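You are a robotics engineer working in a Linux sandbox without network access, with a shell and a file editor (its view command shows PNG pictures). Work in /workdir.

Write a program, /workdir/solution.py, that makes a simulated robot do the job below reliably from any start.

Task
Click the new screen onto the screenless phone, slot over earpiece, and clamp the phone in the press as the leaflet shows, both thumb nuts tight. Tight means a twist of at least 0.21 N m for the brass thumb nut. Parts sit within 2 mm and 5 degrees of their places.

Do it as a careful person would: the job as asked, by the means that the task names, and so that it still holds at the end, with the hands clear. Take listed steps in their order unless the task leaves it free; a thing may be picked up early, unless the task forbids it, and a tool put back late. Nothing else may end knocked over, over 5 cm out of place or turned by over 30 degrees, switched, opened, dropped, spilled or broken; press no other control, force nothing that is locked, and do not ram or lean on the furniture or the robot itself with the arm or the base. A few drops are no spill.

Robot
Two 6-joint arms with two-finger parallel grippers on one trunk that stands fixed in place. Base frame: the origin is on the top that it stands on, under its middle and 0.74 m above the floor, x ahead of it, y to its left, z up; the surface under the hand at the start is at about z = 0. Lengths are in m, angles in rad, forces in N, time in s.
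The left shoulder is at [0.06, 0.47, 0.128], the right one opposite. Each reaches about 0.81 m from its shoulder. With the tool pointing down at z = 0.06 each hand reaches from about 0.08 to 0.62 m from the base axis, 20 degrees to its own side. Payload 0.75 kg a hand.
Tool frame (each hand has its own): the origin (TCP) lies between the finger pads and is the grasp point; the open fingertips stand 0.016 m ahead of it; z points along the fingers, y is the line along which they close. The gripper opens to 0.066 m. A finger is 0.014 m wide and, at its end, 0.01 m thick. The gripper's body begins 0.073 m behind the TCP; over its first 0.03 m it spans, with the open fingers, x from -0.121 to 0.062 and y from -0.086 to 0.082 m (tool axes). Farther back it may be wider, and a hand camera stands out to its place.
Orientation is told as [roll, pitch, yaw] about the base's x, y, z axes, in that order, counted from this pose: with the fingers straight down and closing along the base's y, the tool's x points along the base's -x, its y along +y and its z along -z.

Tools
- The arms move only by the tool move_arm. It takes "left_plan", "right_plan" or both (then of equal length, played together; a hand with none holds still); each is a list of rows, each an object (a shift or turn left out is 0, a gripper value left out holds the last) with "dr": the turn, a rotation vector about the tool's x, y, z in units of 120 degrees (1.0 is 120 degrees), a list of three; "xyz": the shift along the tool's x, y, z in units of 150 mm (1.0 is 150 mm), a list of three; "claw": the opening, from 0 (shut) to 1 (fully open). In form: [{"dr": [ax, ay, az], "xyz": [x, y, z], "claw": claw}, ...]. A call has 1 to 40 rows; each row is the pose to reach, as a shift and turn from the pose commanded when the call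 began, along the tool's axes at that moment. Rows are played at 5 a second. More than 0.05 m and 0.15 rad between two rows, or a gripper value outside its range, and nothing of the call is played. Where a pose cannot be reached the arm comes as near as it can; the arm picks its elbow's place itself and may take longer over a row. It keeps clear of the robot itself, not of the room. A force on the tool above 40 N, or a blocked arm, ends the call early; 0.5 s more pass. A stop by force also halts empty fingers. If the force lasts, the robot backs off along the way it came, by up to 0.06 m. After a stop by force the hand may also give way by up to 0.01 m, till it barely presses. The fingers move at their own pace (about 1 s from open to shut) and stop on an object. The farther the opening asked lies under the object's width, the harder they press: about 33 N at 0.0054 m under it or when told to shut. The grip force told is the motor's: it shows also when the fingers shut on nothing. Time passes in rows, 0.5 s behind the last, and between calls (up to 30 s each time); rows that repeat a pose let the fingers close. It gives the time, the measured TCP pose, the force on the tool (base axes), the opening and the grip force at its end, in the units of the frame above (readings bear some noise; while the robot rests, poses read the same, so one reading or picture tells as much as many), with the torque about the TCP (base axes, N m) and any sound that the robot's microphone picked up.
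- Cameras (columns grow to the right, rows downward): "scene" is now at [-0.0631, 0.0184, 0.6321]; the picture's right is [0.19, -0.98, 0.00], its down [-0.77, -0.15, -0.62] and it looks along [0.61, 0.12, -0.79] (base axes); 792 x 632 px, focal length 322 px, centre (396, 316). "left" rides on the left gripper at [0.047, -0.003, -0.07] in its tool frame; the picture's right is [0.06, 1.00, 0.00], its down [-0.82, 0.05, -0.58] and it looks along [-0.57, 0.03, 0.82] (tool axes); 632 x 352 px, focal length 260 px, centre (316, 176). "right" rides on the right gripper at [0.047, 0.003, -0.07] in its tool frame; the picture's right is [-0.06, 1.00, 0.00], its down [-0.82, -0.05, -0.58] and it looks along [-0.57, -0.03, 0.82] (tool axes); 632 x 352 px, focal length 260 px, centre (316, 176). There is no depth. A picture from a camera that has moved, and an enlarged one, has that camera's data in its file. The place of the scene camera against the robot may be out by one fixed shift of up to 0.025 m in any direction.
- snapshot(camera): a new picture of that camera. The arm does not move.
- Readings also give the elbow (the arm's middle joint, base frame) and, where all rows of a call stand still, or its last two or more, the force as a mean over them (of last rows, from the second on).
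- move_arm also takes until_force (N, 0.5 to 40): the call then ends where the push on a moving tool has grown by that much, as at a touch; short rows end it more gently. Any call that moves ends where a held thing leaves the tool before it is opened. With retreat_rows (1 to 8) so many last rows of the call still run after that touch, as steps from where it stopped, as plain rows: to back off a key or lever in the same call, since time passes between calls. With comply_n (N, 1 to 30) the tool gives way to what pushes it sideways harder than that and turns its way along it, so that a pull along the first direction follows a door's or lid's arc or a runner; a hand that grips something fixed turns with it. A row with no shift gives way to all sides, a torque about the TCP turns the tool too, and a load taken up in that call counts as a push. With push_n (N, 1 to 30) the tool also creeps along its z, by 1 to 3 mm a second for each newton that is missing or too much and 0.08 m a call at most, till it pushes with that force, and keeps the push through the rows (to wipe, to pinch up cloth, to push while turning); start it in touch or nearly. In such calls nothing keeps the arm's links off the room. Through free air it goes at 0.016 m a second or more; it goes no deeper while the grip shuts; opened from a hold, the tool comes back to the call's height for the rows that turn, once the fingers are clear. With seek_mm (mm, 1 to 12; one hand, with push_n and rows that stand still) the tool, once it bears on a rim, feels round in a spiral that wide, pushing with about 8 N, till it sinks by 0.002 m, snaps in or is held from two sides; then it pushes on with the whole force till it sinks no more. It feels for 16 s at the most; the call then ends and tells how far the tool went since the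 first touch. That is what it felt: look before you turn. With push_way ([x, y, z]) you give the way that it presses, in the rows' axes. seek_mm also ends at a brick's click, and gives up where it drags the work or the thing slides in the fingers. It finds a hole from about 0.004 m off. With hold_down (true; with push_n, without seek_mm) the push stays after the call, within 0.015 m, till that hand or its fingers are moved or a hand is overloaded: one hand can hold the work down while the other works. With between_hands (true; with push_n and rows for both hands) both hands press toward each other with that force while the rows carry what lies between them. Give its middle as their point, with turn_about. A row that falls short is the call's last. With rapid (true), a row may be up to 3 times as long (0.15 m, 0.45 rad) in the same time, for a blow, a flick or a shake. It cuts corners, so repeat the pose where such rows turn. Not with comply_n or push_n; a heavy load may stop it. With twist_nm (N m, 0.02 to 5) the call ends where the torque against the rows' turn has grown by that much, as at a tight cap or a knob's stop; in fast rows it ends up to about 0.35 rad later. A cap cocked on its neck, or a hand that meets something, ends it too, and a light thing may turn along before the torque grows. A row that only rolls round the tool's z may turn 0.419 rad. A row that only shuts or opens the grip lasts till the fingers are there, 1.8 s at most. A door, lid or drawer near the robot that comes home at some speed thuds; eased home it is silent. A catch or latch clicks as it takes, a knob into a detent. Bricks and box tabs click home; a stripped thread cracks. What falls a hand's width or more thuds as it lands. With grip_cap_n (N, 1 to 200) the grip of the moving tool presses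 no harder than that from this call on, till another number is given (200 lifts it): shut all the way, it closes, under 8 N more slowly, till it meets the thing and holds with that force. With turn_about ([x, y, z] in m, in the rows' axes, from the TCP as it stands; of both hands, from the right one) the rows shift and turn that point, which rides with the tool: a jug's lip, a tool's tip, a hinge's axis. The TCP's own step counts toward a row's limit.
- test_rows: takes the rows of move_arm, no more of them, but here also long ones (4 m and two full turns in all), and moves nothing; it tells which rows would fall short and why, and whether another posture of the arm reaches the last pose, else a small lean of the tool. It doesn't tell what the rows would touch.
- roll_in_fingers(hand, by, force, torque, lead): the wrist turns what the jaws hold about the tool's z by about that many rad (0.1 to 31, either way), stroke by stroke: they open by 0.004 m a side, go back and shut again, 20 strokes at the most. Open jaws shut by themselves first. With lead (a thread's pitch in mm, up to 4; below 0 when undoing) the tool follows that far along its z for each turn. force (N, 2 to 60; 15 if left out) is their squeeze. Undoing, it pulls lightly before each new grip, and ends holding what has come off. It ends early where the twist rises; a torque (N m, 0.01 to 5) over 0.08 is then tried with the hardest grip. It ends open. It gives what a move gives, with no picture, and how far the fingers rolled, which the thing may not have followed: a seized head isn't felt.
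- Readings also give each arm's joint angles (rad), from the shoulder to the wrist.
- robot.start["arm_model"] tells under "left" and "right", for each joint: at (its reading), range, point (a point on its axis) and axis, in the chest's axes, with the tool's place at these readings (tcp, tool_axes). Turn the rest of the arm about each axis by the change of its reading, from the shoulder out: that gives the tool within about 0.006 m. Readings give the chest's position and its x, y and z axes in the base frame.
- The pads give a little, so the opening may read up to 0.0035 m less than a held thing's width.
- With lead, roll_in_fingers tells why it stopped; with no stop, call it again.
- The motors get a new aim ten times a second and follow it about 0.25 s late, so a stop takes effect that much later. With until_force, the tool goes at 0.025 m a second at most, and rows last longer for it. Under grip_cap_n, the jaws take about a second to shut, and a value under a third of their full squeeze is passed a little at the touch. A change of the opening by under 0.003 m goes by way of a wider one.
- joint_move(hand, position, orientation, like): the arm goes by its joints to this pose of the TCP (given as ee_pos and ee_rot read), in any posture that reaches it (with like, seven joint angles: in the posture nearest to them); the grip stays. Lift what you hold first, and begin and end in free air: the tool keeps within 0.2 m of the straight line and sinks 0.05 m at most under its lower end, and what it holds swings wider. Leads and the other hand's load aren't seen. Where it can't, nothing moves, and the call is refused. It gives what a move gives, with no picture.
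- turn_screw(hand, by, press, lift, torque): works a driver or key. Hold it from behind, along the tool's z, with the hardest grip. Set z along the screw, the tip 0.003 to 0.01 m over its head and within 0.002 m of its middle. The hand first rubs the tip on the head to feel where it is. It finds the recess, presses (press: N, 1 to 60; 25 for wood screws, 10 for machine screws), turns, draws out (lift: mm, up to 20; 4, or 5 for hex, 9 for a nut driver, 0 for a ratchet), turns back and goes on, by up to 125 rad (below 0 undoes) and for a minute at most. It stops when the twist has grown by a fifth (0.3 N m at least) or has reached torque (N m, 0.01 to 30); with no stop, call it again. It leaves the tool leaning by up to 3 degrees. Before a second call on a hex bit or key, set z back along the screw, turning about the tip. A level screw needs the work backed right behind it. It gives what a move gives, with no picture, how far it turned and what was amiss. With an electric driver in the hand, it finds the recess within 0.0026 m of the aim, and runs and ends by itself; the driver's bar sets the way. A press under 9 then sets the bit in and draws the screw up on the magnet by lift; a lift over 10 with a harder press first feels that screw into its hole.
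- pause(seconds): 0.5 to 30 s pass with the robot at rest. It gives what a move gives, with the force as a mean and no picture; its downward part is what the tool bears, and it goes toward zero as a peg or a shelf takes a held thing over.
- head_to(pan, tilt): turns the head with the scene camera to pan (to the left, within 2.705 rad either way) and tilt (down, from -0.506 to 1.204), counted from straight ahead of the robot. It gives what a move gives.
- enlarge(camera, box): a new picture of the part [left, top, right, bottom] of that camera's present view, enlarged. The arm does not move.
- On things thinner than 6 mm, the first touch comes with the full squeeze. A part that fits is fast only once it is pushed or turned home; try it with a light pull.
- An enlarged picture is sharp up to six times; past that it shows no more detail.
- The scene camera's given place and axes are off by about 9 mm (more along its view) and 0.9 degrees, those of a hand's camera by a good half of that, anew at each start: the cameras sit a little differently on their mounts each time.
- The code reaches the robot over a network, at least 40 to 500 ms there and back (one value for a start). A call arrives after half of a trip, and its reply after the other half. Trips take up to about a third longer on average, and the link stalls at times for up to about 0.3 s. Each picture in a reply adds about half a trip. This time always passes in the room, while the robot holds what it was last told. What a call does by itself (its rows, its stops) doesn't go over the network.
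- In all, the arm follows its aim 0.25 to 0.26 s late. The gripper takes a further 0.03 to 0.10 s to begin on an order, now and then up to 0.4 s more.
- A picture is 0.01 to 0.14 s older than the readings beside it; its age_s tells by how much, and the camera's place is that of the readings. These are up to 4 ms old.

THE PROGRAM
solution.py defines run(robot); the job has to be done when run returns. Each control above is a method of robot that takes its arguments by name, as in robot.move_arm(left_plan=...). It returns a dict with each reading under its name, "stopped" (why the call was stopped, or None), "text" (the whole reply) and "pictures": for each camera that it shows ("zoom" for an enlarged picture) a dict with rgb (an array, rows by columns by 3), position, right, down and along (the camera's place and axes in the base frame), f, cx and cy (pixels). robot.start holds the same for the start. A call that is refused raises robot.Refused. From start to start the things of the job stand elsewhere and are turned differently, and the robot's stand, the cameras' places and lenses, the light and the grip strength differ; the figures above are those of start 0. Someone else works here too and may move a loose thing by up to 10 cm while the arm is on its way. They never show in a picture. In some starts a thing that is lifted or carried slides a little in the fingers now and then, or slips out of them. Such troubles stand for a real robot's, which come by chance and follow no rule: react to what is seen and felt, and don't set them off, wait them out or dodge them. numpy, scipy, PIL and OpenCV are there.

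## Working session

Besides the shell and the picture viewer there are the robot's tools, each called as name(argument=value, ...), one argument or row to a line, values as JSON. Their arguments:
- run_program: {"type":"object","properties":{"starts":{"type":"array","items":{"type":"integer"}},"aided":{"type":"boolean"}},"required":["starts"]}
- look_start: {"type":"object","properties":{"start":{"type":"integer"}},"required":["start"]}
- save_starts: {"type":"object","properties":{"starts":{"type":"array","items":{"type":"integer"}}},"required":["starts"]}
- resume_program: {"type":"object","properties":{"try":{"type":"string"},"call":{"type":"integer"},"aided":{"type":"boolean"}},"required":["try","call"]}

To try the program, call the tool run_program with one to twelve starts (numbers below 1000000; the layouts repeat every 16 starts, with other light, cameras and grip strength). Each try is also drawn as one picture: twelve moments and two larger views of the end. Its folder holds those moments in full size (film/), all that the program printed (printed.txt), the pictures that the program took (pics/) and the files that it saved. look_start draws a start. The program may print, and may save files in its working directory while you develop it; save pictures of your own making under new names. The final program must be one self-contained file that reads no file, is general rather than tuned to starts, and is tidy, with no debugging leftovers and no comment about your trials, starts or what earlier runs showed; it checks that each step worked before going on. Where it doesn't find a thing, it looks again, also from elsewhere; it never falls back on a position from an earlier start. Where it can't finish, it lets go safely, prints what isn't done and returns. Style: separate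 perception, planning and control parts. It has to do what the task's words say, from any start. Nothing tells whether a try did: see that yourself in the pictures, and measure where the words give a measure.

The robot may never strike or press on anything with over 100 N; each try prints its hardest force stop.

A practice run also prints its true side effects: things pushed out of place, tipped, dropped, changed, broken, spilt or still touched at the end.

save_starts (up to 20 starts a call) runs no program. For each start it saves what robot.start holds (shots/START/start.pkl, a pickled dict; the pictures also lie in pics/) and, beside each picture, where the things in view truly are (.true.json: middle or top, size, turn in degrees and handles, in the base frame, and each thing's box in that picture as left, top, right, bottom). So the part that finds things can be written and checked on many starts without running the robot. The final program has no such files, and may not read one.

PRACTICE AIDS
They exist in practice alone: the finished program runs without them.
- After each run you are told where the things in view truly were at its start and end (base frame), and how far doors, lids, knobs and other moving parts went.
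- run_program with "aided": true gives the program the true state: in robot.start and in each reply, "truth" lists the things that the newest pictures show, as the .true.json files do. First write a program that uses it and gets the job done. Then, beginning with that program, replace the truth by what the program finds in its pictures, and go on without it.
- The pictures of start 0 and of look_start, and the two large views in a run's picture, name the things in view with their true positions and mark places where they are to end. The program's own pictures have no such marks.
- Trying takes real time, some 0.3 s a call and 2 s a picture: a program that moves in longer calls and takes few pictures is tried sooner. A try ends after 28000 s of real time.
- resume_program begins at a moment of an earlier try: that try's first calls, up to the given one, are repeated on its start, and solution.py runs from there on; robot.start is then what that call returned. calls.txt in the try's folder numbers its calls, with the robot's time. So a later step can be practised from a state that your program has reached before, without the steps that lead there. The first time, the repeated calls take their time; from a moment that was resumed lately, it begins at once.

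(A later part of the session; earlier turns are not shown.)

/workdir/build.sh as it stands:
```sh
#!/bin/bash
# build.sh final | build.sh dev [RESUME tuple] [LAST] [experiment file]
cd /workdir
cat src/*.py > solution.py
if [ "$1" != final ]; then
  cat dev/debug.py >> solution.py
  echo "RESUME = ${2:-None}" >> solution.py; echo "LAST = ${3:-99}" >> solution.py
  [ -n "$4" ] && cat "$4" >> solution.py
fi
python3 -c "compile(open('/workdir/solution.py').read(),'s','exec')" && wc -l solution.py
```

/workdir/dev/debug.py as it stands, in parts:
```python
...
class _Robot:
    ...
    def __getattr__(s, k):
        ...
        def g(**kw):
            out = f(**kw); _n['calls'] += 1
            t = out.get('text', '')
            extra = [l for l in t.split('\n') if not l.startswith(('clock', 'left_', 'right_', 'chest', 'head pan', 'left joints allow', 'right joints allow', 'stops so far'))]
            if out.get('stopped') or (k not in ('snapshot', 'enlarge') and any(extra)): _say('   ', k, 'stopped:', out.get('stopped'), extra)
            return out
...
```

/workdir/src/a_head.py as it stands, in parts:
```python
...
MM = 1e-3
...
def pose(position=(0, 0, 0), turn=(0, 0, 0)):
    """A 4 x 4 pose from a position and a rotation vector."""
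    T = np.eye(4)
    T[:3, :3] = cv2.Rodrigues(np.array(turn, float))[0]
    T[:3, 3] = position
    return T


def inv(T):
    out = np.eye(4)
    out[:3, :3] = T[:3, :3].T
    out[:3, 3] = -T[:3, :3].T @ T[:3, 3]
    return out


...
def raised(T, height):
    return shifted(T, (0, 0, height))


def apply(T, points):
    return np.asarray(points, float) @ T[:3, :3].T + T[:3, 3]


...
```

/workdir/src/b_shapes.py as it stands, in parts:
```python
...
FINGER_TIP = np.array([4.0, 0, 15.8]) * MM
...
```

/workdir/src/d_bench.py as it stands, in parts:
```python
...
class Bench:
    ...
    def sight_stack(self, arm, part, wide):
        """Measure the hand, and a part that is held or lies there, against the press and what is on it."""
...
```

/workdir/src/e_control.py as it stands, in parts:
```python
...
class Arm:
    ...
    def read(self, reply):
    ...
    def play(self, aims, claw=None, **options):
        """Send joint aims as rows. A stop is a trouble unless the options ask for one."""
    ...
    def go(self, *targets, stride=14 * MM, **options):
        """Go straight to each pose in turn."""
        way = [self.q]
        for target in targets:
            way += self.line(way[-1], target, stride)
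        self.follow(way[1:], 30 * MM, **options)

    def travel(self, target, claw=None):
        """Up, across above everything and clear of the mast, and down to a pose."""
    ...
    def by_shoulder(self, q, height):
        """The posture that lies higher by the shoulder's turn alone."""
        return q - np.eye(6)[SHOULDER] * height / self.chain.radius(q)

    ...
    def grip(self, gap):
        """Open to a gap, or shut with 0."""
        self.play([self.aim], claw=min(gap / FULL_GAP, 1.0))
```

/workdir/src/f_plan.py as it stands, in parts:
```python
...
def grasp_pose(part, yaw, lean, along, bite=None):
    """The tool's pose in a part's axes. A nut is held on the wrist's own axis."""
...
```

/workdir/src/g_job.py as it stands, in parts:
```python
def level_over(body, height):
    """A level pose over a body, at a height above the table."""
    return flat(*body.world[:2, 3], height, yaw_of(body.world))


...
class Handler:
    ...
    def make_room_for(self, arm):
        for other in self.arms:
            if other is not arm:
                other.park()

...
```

```bash
cd /workdir; for r in runs/01[0-9]*; do echo "== $r"; grep -i -E "heard|thread" $r/printed.txt | grep -v "heard None" | cut -c1-260 | head -12; done; cat dev/exp7.py | head -40; grep -E "SMALL|TRUTH|torque" runs/018_start0/printed.txt | cut -c1-220 | head -50
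```

```text
== runs/010_start0
== runs/011_start0
== runs/011_start5
== runs/012_start0
== runs/013_start0
[126  270s]     move_arm stopped: None ['heard: snap']
== runs/014_start0
[124    7s]     move_arm stopped: None ['heard: snap']
== runs/015_start0
== runs/016_start0
[220  250s]     roll_in_fingers stopped: it has come off its thread and is still held ['heard: pop', 'fingers rolled: 1.047', 'strokes: 1', 'stopped: it has come off its thread and is still held']
[220  250s] {'by': 6, 'lead': 1.25, 'force': 15, 'torque': 0.4} clock 521.1 (318.9 140.7 78.7 | -1.1 1.5 -57.7) torque [0.24, 0.0, 0.03] F [-1.6, 2.9, 2.6] gap 0.0288 ['stopped', 'text', 'clock', 'chest position', 'chest axes', 'head pan, tilt', 'heard', 'fing
[222  258s]     roll_in_fingers stopped: it has come off its thread and is still held ['fingers rolled: 0.0', 'strokes: 1', 'stopped: it has come off its thread and is still held']
[224  266s]     roll_in_fingers stopped: it has come off its thread and is still held ['fingers rolled: 0.0', 'strokes: 1', 'stopped: it has come off its thread and is still held']
[226  273s]     roll_in_fingers stopped: it has come off its thread and is still held ['fingers rolled: 0.0', 'strokes: 1', 'stopped: it has come off its thread and is still held']
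== runs/017_start0
== runs/018_start0
[244  156s]     move_arm stopped: None ['heard: pop']
[244  156s] 9 roll [-0.41 -0.42] torque [-0.2, 0.11, 0.09] heard pop
[245  159s]     move_arm stopped: None ['heard: snap']
[245  159s] 10 roll [-0.51 -0.52] torque [-0.23, 0.18, 0.03] heard snap
[246  161s]     move_arm stopped: None ['heard: pop']
[246  161s] 11 roll [-0.61 -0.62] torque [0.09, 0.28, 0.02] heard pop
== runs/019_start0
def experiment(job):
    b=job.bench; robot=job.robot
    nut=max(b.nuts,key=lambda n:n.world[2,3]); arm=job.arms[0]
    def tr():
        r=robot.snapshot(camera='left')
        for t in r.get('truth',[]):
            if t['centre'][1]>-0.1 and t['centre'][1]<0.2 and t['centre'][0]<0.5: print('      ',t)
    print(robot.start['text'])
    arm.read(robot.pause(seconds=0.5)); arm.aim=arm.q-arm.sag(arm.q)
    tr()
    for k in range(3):
        arm.read(robot.move_arm(left_plan=[{'xyz':[0,0,-0.02]},{'xyz':[0,0,-0.04]},{'xyz':[0,0,-0.04]}]))
        _say(_p(arm.hand.world@DOWN),arm.reply['left_force'],arm.gap); tr()
    robot.enlarge(camera='scene',box=[340,300,500,428])
[232  133s] 0 roll [0.49 0.48] torque [-0.1, 0.14, 0.03] heard None
[233  135s] 1 roll [0.4  0.38] torque [-0.36, 0.0, 0.05] heard None
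[234  137s] 2 roll [0.3  0.28] torque [-0.36, 0.05, 0.06] heard None
[236  140s] 3 roll [0.19 0.18] torque [-0.34, 0.03, 0.04] heard None
[237  142s] 4 roll [0.09 0.08] torque [-0.34, 0.02, 0.07] heard None
[238  144s] 5 roll [-0.01 -0.02] torque [0.02, 0.21, 0.02] heard None
[240  148s] 6 roll [-0.1  -0.12] torque [-0.34, 0.08, 0.03] heard None
[241  150s] 7 roll [-0.2  -0.22] torque [-0.3, 0.12, 0.05] heard None
[242  152s] 8 roll [-0.31 -0.32] torque [-0.32, 0.12, 0.04] heard None
[244  156s] 9 roll [-0.41 -0.42] torque [-0.2, 0.11, 0.09] heard pop
[245  159s] 10 roll [-0.51 -0.52] torque [-0.23, 0.18, 0.03] heard snap
[246  161s] 11 roll [-0.61 -0.62] torque [0.09, 0.28, 0.02] heard pop
[248  165s] 12 roll [-0.71 -0.72] torque [-0.21, 0.11, 0.04] heard None
[249  167s] 13 roll [-0.81 -0.82] torque [-0.15, 0.12, 0.05] heard None
[250  170s] 14 roll [-0.91 -0.92] torque [-0.15, 0.05, 0.05] heard None
[252  173s] 15 roll [-1.01 -1.02] torque [0.12, 0.16, 0.04] heard None
[253  176s] 16 roll [-1.1  -1.12] torque [-0.16, 0.02, 0.03] heard None
[254  179s] 17 roll [-1.21 -1.22] torque [0.12, 0.1, 0.04] heard None
[256  182s] 18 roll [-1.3  -1.32] torque [-0.22, -0.08, 0.02] heard None
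[257  185s] 19 roll [-1.4  -1.42] torque [-0.23, -0.03, 0.07] heard None
[258  187s] 20 roll [-1.51 -1.52] torque [0.09, 0.05, 0.02] heard None
[260  191s] 21 roll [-1.61 -1.62] torque [-0.17, -0.05, 0.08] heard None
[261  194s] 22 roll [-1.7  -1.72] torque [-0.13, 0.04, 0.05] heard None
[262  196s] 23 roll [-1.81 -1.82] torque [-0.13, -0.02, 0.05] heard None
[264  200s] 24 roll [-1.9  -1.92] torque [-0.15, -0.04, 0.07] heard None
[265  203s] 25 roll [-2.01 -2.02] torque [-0.15, 0.05, 0.05] heard None
```

```bash
cd /workdir; python3 - <<'E'
p='dev/debug.py'; s=open(p).read()
s=s.replace("if out.get('stopped') or (k not in","if out.get('stopped') or out.get('heard') or (k not in")
open(p,'w').write(s)
E
cat > dev/exp15.py <<'E'
def tr(job,arm):
    r=job.robot.snapshot(camera=arm.side)
    print('P   TRUTH   ',[(t['name'][:9],t['yaw'],t['tilt'],t['foot_top_z']) for t in r.get('truth',[]) if t['centre'][1]>-0.1 and t['centre'][1]<0.2 and 0.25<t['centre'][0]<0.5 and 'green' not in t['name']])
def push(job,along,n,step,lat=0):
    b=job.bench; arm=job.arms[0]; T=level_over(b.press,37.5*MM)@pose((along,lat,0))@grasp_pose(b.plate,np.pi,0,0,10*MM)
    arm.go(raised(arm.hand.world,15*MM),raised(T,25*MM),claw=0.0); arm.grip(0); b.sight_stack(arm,b.plate,True)
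    arm.go(raised(T,3*MM)); out=[]; base=arm.aim.copy()
    for k in list(range(n))+[n-4,n-7,n-10]:
        arm.play([arm.by_shoulder(base,-step*(k+1))],until_force=40); h=arm.reply.get('heard')
        out.append('%.1f/%.1f%s'%(apply(arm.hand.world,FINGER_TIP)[2]*1e3,arm.reply[arm.side+'_force'][2],' **'+h+'**' if h else ''))
        if k==n-1: tr(job,arm)
    print('P push',along,' '.join(out), 'tip', apply(inv(b.press.world)@arm.hand.world,FINGER_TIP)*1e3)
    arm.go(raised(arm.hand.world,15*MM)); print('P up',arm.reply.get('heard')); tr(job,arm)
def experiment(job):
    b=job.bench; arm=job.arms[0]; job.handler.make_room_for(arm); tr(job,arm)
    arm.travel(raised(level_over(b.press,37.5*MM)@grasp_pose(b.plate,np.pi,0,0,10*MM),25*MM),claw=0.0)
    push(job,0,12,3.5*MM)
    push(job,0.070,12,3.5*MM)
    push(job,0,12,3.5*MM)
    push(job,0.092,12,2.5*MM,0.018)
    push(job,0,12,3.5*MM)
    print('P',job.sounds)
E
./build.sh dev "('014_start0',6,187)" 99 dev/exp15.py
```

```text
1895 solution.py
```

resume_program(
  try="014_start0",
  call=187,
  aided=true,
)

```text
start 0: the program ran to its end; ended at 420 s after 117 calls; force stops 1, the hardest at 40 N; side effects: none; picture: runs/028_start0/film.png
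truly, at the start (base frame, m): green phone mould middle [0.169, 0.252, 0.014], turned -137.0 degrees; screenless pink phone middle [0.165, -0.232, 0.018], turned -93.0 degrees; black press pad middle [0.329, 0.379, 0.018], turned -95.0 degrees; red pressure plate middle [0.411, 0.371, 0.019], turned -95.0 degrees; new white screen middle [0.251, -0.236, 0.015], turned -93.0 degrees; brass thumb nut middle [0.141, 0.04, 0.008], turned 117.0 degrees; brass thumb nut middle [0.447, -0.216, 0.008], turned 65.0 degrees; grey press mat middle [0.327, 0.379, 0.007], turned -95.0 degrees; grey screen mat middle [0.242, -0.258, 0.007], turned -93.0 degrees; screen press leaflet middle [0.639, 0.113, 0.133], turned -84.0 degrees
truly, at the end (base frame, m): green phone mould middle [0.32, 0.06, 0.02], turned -90.0 degrees; screenless pink phone middle [0.32, 0.059, 0.026], turned -90.0 degrees; black press pad middle [0.32, 0.059, 0.036], turned -90.0 degrees; red pressure plate middle [0.321, 0.06, 0.045], turned -90.0 degrees; new white screen middle [0.32, 0.059, 0.029], turned -90.0 degrees; brass thumb nut middle [0.141, 0.04, 0.008], turned 117.0 degrees; brass thumb nut middle [0.447, -0.216, 0.008], turned 65.0 degrees; grey screen mat middle [0.242, -0.258, 0.007], turned -93.0 degrees; screen press leaflet middle [0.639, 0.113, 0.133], turned -84.0 degrees; grey press mat middle [0.327, 0.379, 0.007], turned -95.0 degrees
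, 3.6] Tz 0.0 gap 0.0
[292  349s]     move_arm stopped: None ['heard: pop']
[292  349s]     l push/experiment 1 rows; at (318.8 50.2 66.8 | 0.0 -0.5 -90.1) lag [  0.9 -41.2  -3.8   3.8  -4.5  -3.1] F [-2.7, 6.3, 6.4] Tz -0.04 gap 0.0
[293  351s]     l push/experiment 1 rows; at (318.8 50.2 66.7 | 0.1 -0.4 -90.2) lag [  1.5 -48.   -4.    2.4  -4.3  -4.1] F [-1.9, 1.7, 10.5] Tz 0.0 gap 0.0
[294  352s]     l push/experiment 1 rows; at (318.8 50.2 66.7 | 0.1 -0.4 -90.2) lag [  1.5 -55.1  -4.    2.4  -4.3  -4.1] F [-3.5, 6.3, 15.2] Tz 0.0 gap 0.0
[295  353s]     l push/experiment 1 rows; at (318.7 50.2 66.6 | 0.2 -0.3 -90.2) lag [  2.2 -62.   -3.8   0.9  -4.3  -2.9] F [-4.8, 7.9, 18.5] Tz 0.03 gap 0.0
[296  354s]     l push/experiment 1 rows; at (318.7 50.1 66.6 | 0.2 -0.3 -90.2) lag [  2.3 -68.8  -4.3   0.9  -4.1  -2.8] F [-5.5, 9.6, 22.5] Tz -0.02 gap 0.0
[297  356s]     l push/experiment 1 rows; at (318.8 50.0 66.7 | 0.1 -0.1 -90.2) lag [  3.  -73.1  -9.5  -0.6   2.2  -1.6] F [-5.4, 8.1, 24.9] Tz -0.01 gap 0.0
[298  357s]     l push/experiment 1 rows; at (318.8 50.0 66.7 | 0.1 -0.1 -90.2) lag [  3.  -80.2  -9.5  -0.6   2.2  -1.6] F [-4.2, 7.3, 29.0] Tz -0.03 gap 0.0
P   TRUTH    [('screenles', -90.0, 0, [0.022, 0.029]), ('black pre', -90.0, 3, [0.027, 0.045]), ('red press', -90.0, 3, [0.035, 0.055]), ('new white', -90.0, 0, [0.027, 0.03])]
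[300  362s]     l push/experiment 1 rows; at (318.8 50.0 66.8 | 0.1 -0.1 -90.2) lag [  3.  -59.1  -9.7  -0.6   2.5  -1.6] F [-2.4, 5.0, 20.4] Tz 0.02 gap 0.0
[301  365s]     l push/experiment 1 rows; at (318.8 50.1 66.9 | 0.1 -0.1 -90.2) lag [  2.9 -38.2  -9.3  -0.6   2.5  -1.7] F [-0.3, 1.3, 11.8] Tz 0.0 gap 0.0
[302  369s]     l push/experiment 1 rows; at (318.7 50.1 67.1 | 0.0 -0.2 -90.2) lag [  2.1 -18.   -8.4   1.5   1.4  -3.2] F [2.2, -3.2, 3.8] Tz 0.0 gap 0.0
P push 0 60.0/-1.5 60.0/0.8 57.7/0.9 52.1/-1.1 51.2/3.6 **snap** 50.9/6.4 **pop** 50.8/10.5 50.8/15.2 50.8/18.5 50.8/22.5 50.9/24.9 50.9/29.0 51.0/20.4 51.1/11.8 51.3/3.8 tip [-2.33  0.07 51.01]
[303  372s]     move_arm stopped: None ['heard: snap']
[303  372s]     l go 4 rows; at (319.9 48.2 90.6 | 0.8 -1.4 -90.2) lag [  0.3 -17.7   0.4  -0.5  -8.1   1.3] F [1.2, -1.5, -1.2] Tz -0.01 gap 0.0
P up snap
P   TRUTH    [('screenles', -90.0, 0, [0.022, 0.029]), ('black pre', -90.0, 3, [0.028, 0.045]), ('red press', -90.0, 3, [0.036, 0.055]), ('new white', -90.0, 0, [0.028, 0.03])]
P ['snap', 'pop', 'snap', 'pop', 'snap', 'pop', 'snap', 'pop', 'snap', 'pop', 'snap']
```

```bash
cd /workdir; grep -E "^P|saved|stopped|Trace|Error|Trouble|Trying" runs/028_start0/printed.txt | cut -c1-400
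```

```text
P   TRUTH    [('screenles', -90.0, 0, [0.022, 0.029]), ('black pre', -90.0, 0, [0.03, 0.038]), ('red press', -90.0, 0, [0.038, 0.048]), ('new white', -90.0, 0, [0.028, 0.03])]
P   TRUTH    [('screenles', -90.0, 0, [0.022, 0.029]), ('black pre', -90.0, 0, [0.029, 0.037]), ('red press', -90.0, 0, [0.037, 0.047]), ('new white', -90.0, 0, [0.028, 0.03])]
P push 0 55.0/1.2 54.1/1.5 51.5/1.6 47.5/0.8 47.3/4.9 47.1/9.3 47.0/14.6 46.8/18.7 46.7/20.6 46.7/22.9 46.6/26.5 46.5/28.3 46.6/21.0 46.8/13.1 47.2/7.1 tip [-1.61 -0.53 46.92]
P up None
P   TRUTH    [('screenles', -90.0, 0, [0.022, 0.029]), ('black pre', -90.0, 0, [0.03, 0.038]), ('red press', -90.0, 0, [0.038, 0.048]), ('new white', -90.0, 0, [0.028, 0.03])]
[221  193s]     move_arm stopped: None ['heard: pop']
[228  206s]     move_arm stopped: None ['heard: snap']
[229  207s]     move_arm stopped: None ['heard: pop']
P   TRUTH    [('screenles', -90.0, 0, [0.022, 0.029]), ('black pre', -90.0, 0, [0.028, 0.038]), ('red press', -90.0, 0, [0.036, 0.048]), ('new white', -90.0, 0, [0.027, 0.03])]
[231  211s]     move_arm stopped: stopped in row 1 (left hand): the force on the tool passed its limit at 40 N (the readings are from after the stop); the commanded pose is now the measured one ['stopped in row 1 (left hand): the force on the tool passed its limit at 40 N (the readings are from after the stop); the commanded pose is now the measured one']
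[233  214s]     move_arm stopped: None ['heard: snap']
P push 0.07 54.5/-0.2 50.7/-1.0 48.0/0.5 46.0/4.4 **pop** 45.8/7.5 45.6/14.8 45.5/17.4 45.6/22.6 45.6/26.0 45.5/29.2 45.4/32.7 **snap** 45.4/35.2 **pop** 46.5/0.9 45.9/9.4 46.5/-0.2 **snap** tip [69.59 -1.56 46.13]
P up None
P   TRUTH    [('screenles', -90.0, 0, [0.022, 0.029]), ('black pre', -90.0, 0, [0.03, 0.038]), ('red press', -90.0, 0, [0.038, 0.048]), ('new white', -90.0, 0, [0.028, 0.03])]
[251  258s]     move_arm stopped: None ['heard: pop']
P   TRUTH    [('screenles', -90.0, 0, [0.022, 0.029]), ('black pre', -90.0, 0, [0.029, 0.037]), ('red press', -90.0, 0, [0.037, 0.047]), ('new white', -90.0, 0, [0.027, 0.029])]
[256  269s]     move_arm stopped: None ['heard: snap']
P push 0 61.3/-0.1 59.5/-1.1 59.1/2.3 52.0/-0.3 48.6/-0.3 48.1/3.6 48.1/6.2 48.0/11.2 48.0/13.9 48.0/18.1 47.6/19.8 **pop** 47.5/23.9 47.7/18.1 47.9/9.7 48.4/3.0 **snap** tip [-1.48  0.01 48.08]
P up None
P   TRUTH    [('screenles', -90.0, 0, [0.022, 0.029]), ('black pre', -90.0, 0, [0.03, 0.038]), ('red press', -90.0, 0, [0.038, 0.048]), ('new white', -90.0, 0, [0.028, 0.03])]
[272  304s]     move_arm stopped: None ['heard: pop']
P   TRUTH    [('screenles', -90.0, 0, [0.022, 0.029]), ('black pre', -90.0, 3, [0.027, 0.046]), ('red press', -90.0, 3, [0.034, 0.056]), ('new white', -90.0, 0, [0.027, 0.03])]
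P push 0.092 58.8/0.6 58.6/-0.4 58.5/0.9 56.5/0.2 53.3/1.3 49.6/1.0 48.2/0.9 46.0/2.5 45.3/6.7 **pop** 44.5/11.3 44.2/14.3 44.1/15.6 44.1/10.8 44.7/4.6 46.3/-1.4 tip [90.06 16.55 45.92]
P up None
P   TRUTH    [('screenles', -90.0, 0, [0.022, 0.029]), ('black pre', -90.0, 3, [0.028, 0.045]), ('red press', -90.0, 3, [0.036, 0.055]), ('new white', -90.0, 0, [0.028, 0.03])]
[291  348s]     move_arm stopped: None ['heard: snap']
[292  349s]     move_arm stopped: None ['heard: pop']
P   TRUTH    [('screenles', -90.0, 0, [0.022, 0.029]), ('black pre', -90.0, 3, [0.027, 0.045]), ('red press', -90.0, 3, [0.035, 0.055]), ('new white', -90.0, 0, [0.027, 0.03])]
P push 0 60.0/-1.5 60.0/0.8 57.7/0.9 52.1/-1.1 51.2/3.6 **snap** 50.9/6.4 **pop** 50.8/10.5 50.8/15.2 50.8/18.5 50.8/22.5 50.9/24.9 50.9/29.0 51.0/20.4 51.1/11.8 51.3/3.8 tip [-2.33  0.07 51.01]
[303  372s]     move_arm stopped: None ['heard: snap']
P up snap
P   TRUTH    [('screenles', -90.0, 0, [0.022, 0.029]), ('black pre', -90.0, 3, [0.028, 0.045]), ('red press', -90.0, 3, [0.036, 0.055]), ('new white', -90.0, 0, [0.028, 0.03])]
P ['snap', 'pop', 'snap', 'pop', 'snap', 'pop', 'snap', 'pop', 'snap', 'pop', 'snap']
```

```bash
cd /workdir; ls runs/024_start0/*nut.jpg | tr '\n' ' '; cat > /tmp/shift.py <<'E'
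import cv2,numpy as np,sys
def load(k):
    im=cv2.imread('/workdir/runs/024_start0/fit_%d_nut.jpg'%k)[528:]
    return im
ims={k:load(k) for k in (363,395,425,457,489,522,552,566)}
cv2.imwrite('/tmp/a.png',np.vstack([ims[363][150:750],ims[566][150:750]]))
E
python3 /tmp/shift.py
```

```text
runs/024_start0/fit_298_nut.jpg runs/024_start0/fit_349_nut.jpg runs/024_start0/fit_363_nut.jpg runs/024_start0/fit_379_nut.jpg runs/024_start0/fit_395_nut.jpg runs/024_start0/fit_410_nut.jpg runs/024_start0/fit_425_nut.jpg runs/024_start0/fit_440_nut.jpg runs/024_start0/fit_457_nut.jpg runs/024_start0/fit_474_nut.jpg runs/024_start0/fit_489_nut.jpg runs/024_start0/fit_505_nut.jpg runs/024_start0/fit_522_nut.jpg runs/024_start0/fit_538_nut.jpg runs/024_start0/fit_552_nut.jpg runs/024_start0/fit_566_nut.jpg 
```

View /tmp/a.png

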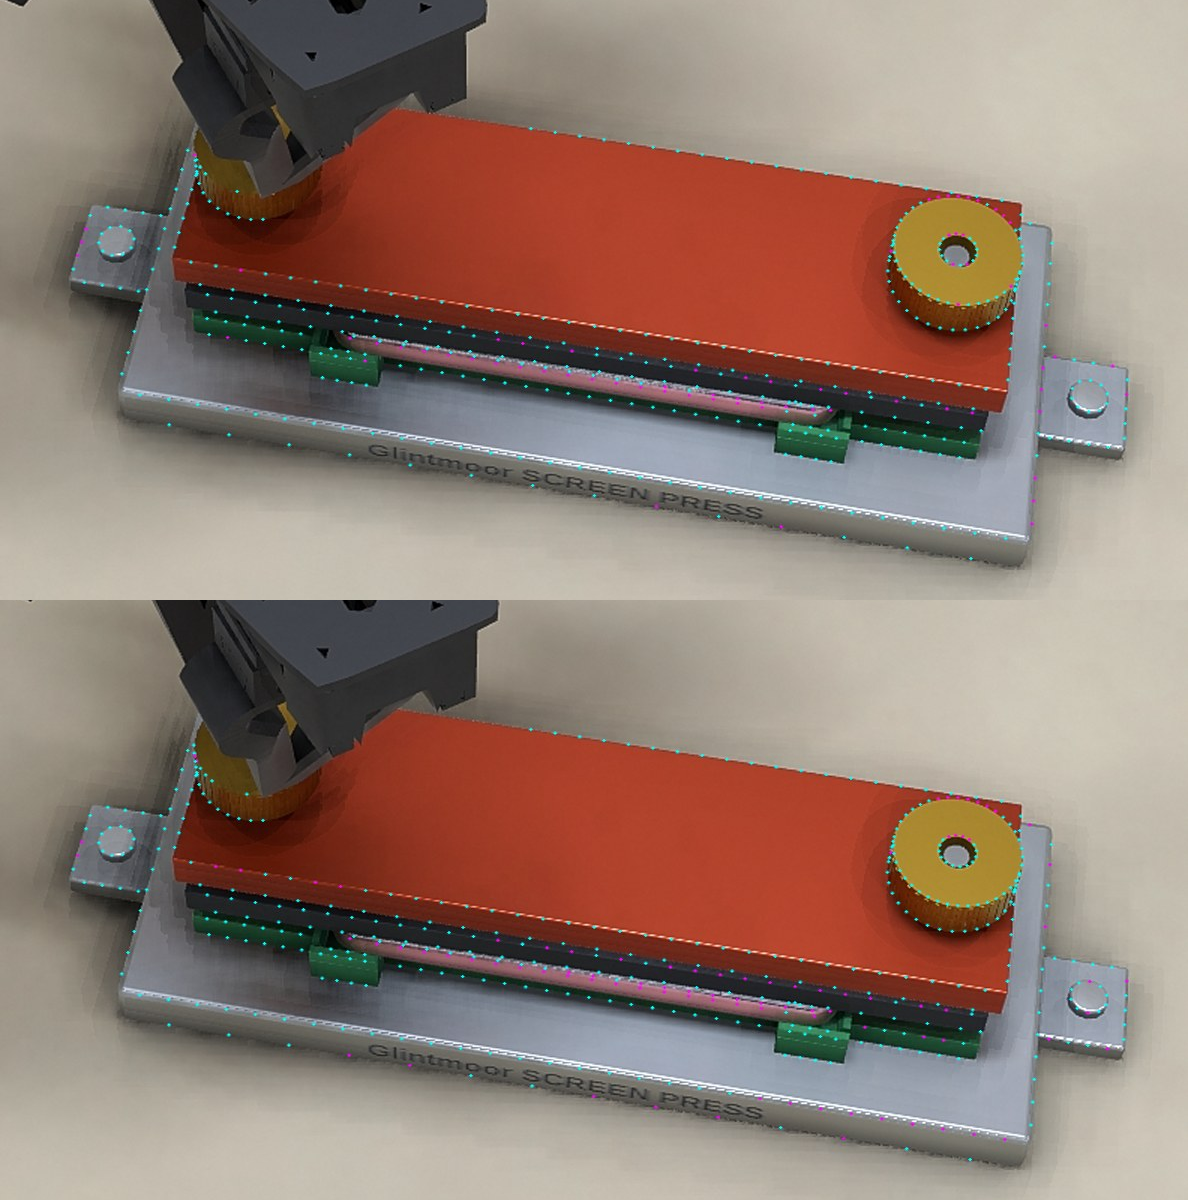

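```bash
cd /workdir; cat > /tmp/shift.py <<'E'
import cv2,numpy as np,sys
def load(k):
    im=cv2.imread('/workdir/runs/024_start0/fit_%d_nut.jpg'%k)[528:].astype(np.float32)
    b,g,r=cv2.split(im)
    dots=((g>r+40)&(b>r+40))|((b>g+50)&(r>g+50))
    return im,cv2.dilate(dots.astype(np.uint8),np.ones((5,5)))==0
def shift(a,b,box,ch):
    x0,y0,x1,y1=box
    A=cv2.GaussianBlur(a[0][...,ch],(0,0),1.0);B=cv2.GaussianBlur(b[0][...,ch],(0,0),1.0)
    d=np.zeros(2)
    for _ in range(15):
        M=np.float32([[1,0,-d[0]],[0,1,-d[1]]]); Bs=cv2.warpAffine(B,M,B.shape[::-1],flags=cv2.INTER_CUBIC)
        m=(a[1]&b[1])[y0:y1,x0:x1]
        gx=cv2.Sobel(A,-1,1,0)[y0:y1,x0:x1][m]/8; gy=cv2.Sobel(A,-1,0,1)[y0:y1,x0:x1][m]/8; e=(A-Bs)[y0:y1,x0:x1][m]
        d+=np.linalg.lstsq(np.c_[gx,gy,np.ones(len(e))],e,rcond=None)[0][:2]
    return d
np.set_printoptions(precision=2,suppress=True)
ks=(363,395,425,457,489,522,552,566); ims=[load(k) for k in ks]
for k,im in zip(ks,ims):
    ref=shift(ims[0],im,(1040,500,1135,615),1); ref2=shift(ims[0],im,(360,580,780,680),1)
    print(k,'ref',ref,ref2,'nutB',shift(ims[0],im,(880,335,1030,420),1)-ref2,'plateB',shift(ims[0],im,(850,520,1020,570),2)-ref2,'plateA',shift(ims[0],im,(165,390,330,450),2)-ref2)
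print()
ks=(349,379,410,440,474,505,538); ims=[load(k) for k in ks]
for k,im in zip(ks,ims):
    ref2=shift(ims[0],im,(360,580,780,680),1)
    print(k,'ref',ref2,'nutA',shift(ims[0],im,(185,230,330,320),1)-ref2,'plateB',shift(ims[0],im,(850,520,1020,570),2)-ref2,'plateA',shift(ims[0],im,(165,390,330,450),2)-ref2)
E
python3 /tmp/shift.py
```

```text
363 ref [0. 0.] [0. 0.] nutB [0. 0.] plateB [0. 0.] plateA [0. 0.]
395 ref [ 0.   -0.01] [-0.03  0.01] nutB [0.03 0.13] plateB [-0.17  0.09] plateA [ 0.08 -0.08]
425 ref [ 0.01 -0.02] [-0.   -0.01] nutB [-0.04  0.3 ] plateB [-0.34  0.26] plateA [0.03 0.04]
457 ref [ 0.01 -0.02] [-0.02 -0.03] nutB [-0.01  0.53] plateB [-0.37  0.53] plateA [-0.04  0.23]
489 ref [-0.01 -0.01] [-0.   -0.01] nutB [-0.06  0.68] plateB [-0.18  0.79] plateA [-0.08  0.25]
522 ref [-0.    0.04] [-0.   -0.01] nutB [-0.05  0.88] plateB [-0.    1.03] plateA [-0.06  0.38]
552 ref [0.01 0.02] [-0.02  0.  ] nutB [-0.09  0.95] plateB [0.03 1.19] plateA [-0.07  0.48]
566 ref [-0. -0.] [-0.01 -0.02] nutB [-0.07  0.98] plateB [-0.07  1.19] plateA [0.04 0.64]

349 ref [0. 0.] nutA [0. 0.] plateB [0. 0.] plateA [0. 0.]
379 ref [-0.03 -0.  ] nutA [ 0.09 -0.03] plateB [-0.27  0.04] plateA [ 0.11 -0.03]
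410 ref [-0.03 -0.01] nutA [ 0.04 -0.03] plateB [-0.49  0.26] plateA [ 0.11 -0.03]
440 ref [-0.04  0.02] nutA [0.03 0.03] plateB [-0.31  0.43] plateA [0.04 0.06]
474 ref [-0.05  0.04] nutA [0.07 0.15] plateB [0.04 0.75] plateA [0.02 0.14]
505 ref [-0.05  0.03] nutA [0.05 0.27] plateB [0.17 1.  ] plateA [-0.01  0.24]
538 ref [-0.05  0.03] nutA [0.  0.4] plateB [0.16 1.17] plateA [0.02 0.42]
```

```bash
cd /workdir; grep -E "heard" runs/021_start0/printed.txt runs/022_start0/printed.txt | grep -v "heard None" | sed 's/stopped in row.*measured one//' | cut -c1-300; grep "\[327" runs/021_start0/printed.txt | head -1; sed -n '/\[32[4-9]/p' runs/021_start0/printed.txt | cut -c1-200
```

```text
runs/021_start0/printed.txt:[314  195s]     move_arm stopped: None ['heard: pop']
runs/022_start0/printed.txt:[385  187s]     move_arm stopped: None ['heard: snap']
runs/022_start0/printed.txt:[385  187s] SMALL left 13 wound 0.781 lag 0.019 torque 0.25 heard snap F [0.9, -0.9, 4.0] gap 28.3
runs/022_start0/printed.txt:[386  189s]     move_arm stopped: None ['heard: pop']
runs/022_start0/printed.txt:[386  189s] SMALL left 14 wound 0.938 lag 0.062 torque 0.54 heard pop F [-1.0, 0.2, 0.4] gap 28.3
runs/022_start0/printed.txt:[396  202s]     move_arm stopped: None ['heard: snap']
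runs/022_start0/printed.txt:[396  202s] SMALL left 3 wound -1.664 lag 0.064 torque 0.55 heard snap F [-0.5, -0.5, 0.0] gap 28.5
runs/022_start0/printed.txt:[397  204s]     move_arm stopped: None ['heard: pop']
[327  216s]     move_arm stopped: stopped in row 7 (right hand): the torque grew by the amount asked; the commanded pose is now the measured one ['stopped in row 7 (right hand): the torque grew by the amount asked; the commanded pose is now the measured one']
[324  208s]     r nudge 3 rows; at (319.0 -27.6 71.7 | 0.8 0.4 62.8) lag [ 0.4  1.  -2.   1.   2.7  2.2] F [-1.1, -1.4, -0.2] Tz 0.03 gap 36.9
[325  209s]     r roll_to/stroke 6 rows; at (318.9 -26.7 71.5 | -0.3 -0.2 -165.9) lag [ 0.1  0.8 -2.2 -0.2 -1.9 11.2] F [2.0, 2.9, 0.5] Tz -0.02 gap 36.9
[326  210s]     r grip/stroke 1 rows; at (319.1 -27.0 71.5 | -0.2 -0.1 -165.8) lag [ 0.4  0.1 -1.  -2.3 -3.  10. ] F [-0.2, -2.5, -0.4] Tz -0.06 gap 29.0
[327  216s]     move_arm stopped: stopped in row 7 (right hand): the torque grew by the amount asked; the commanded pose is now the measured one ['stopped in row 7 (right hand): the torque grew by the
[327  216s]     r roll_to/stroke 12 rows; at (318.8 -28.0 71.5 | 0.6 0.5 55.9) lag [ -0.1 -20.2  -6.4   1.7  -3.2  -0.4] F [-0.7, 1.7, 0.5] Tz -0.17 gap 28.3
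[328  217s]     r grip/stroke 1 rows; at (318.8 -28.1 71.5 | 0.5 0.5 57.0) lag [  0.  -21.1  -4.9   1.   -4.5 -18.1] F [0.4, 1.6, 0.3] Tz -0.04 gap 37.2
[329  218s]     r roll_to/run_down 1 rows; at (318.8 -28.1 71.6 | 0.7 0.5 64.2) lag [ -0.5 -20.9  -5.1   2.2  -4.2 -15.2] F [-1.8, -1.5, -1.2] Tz 0.02 gap 37.2
```

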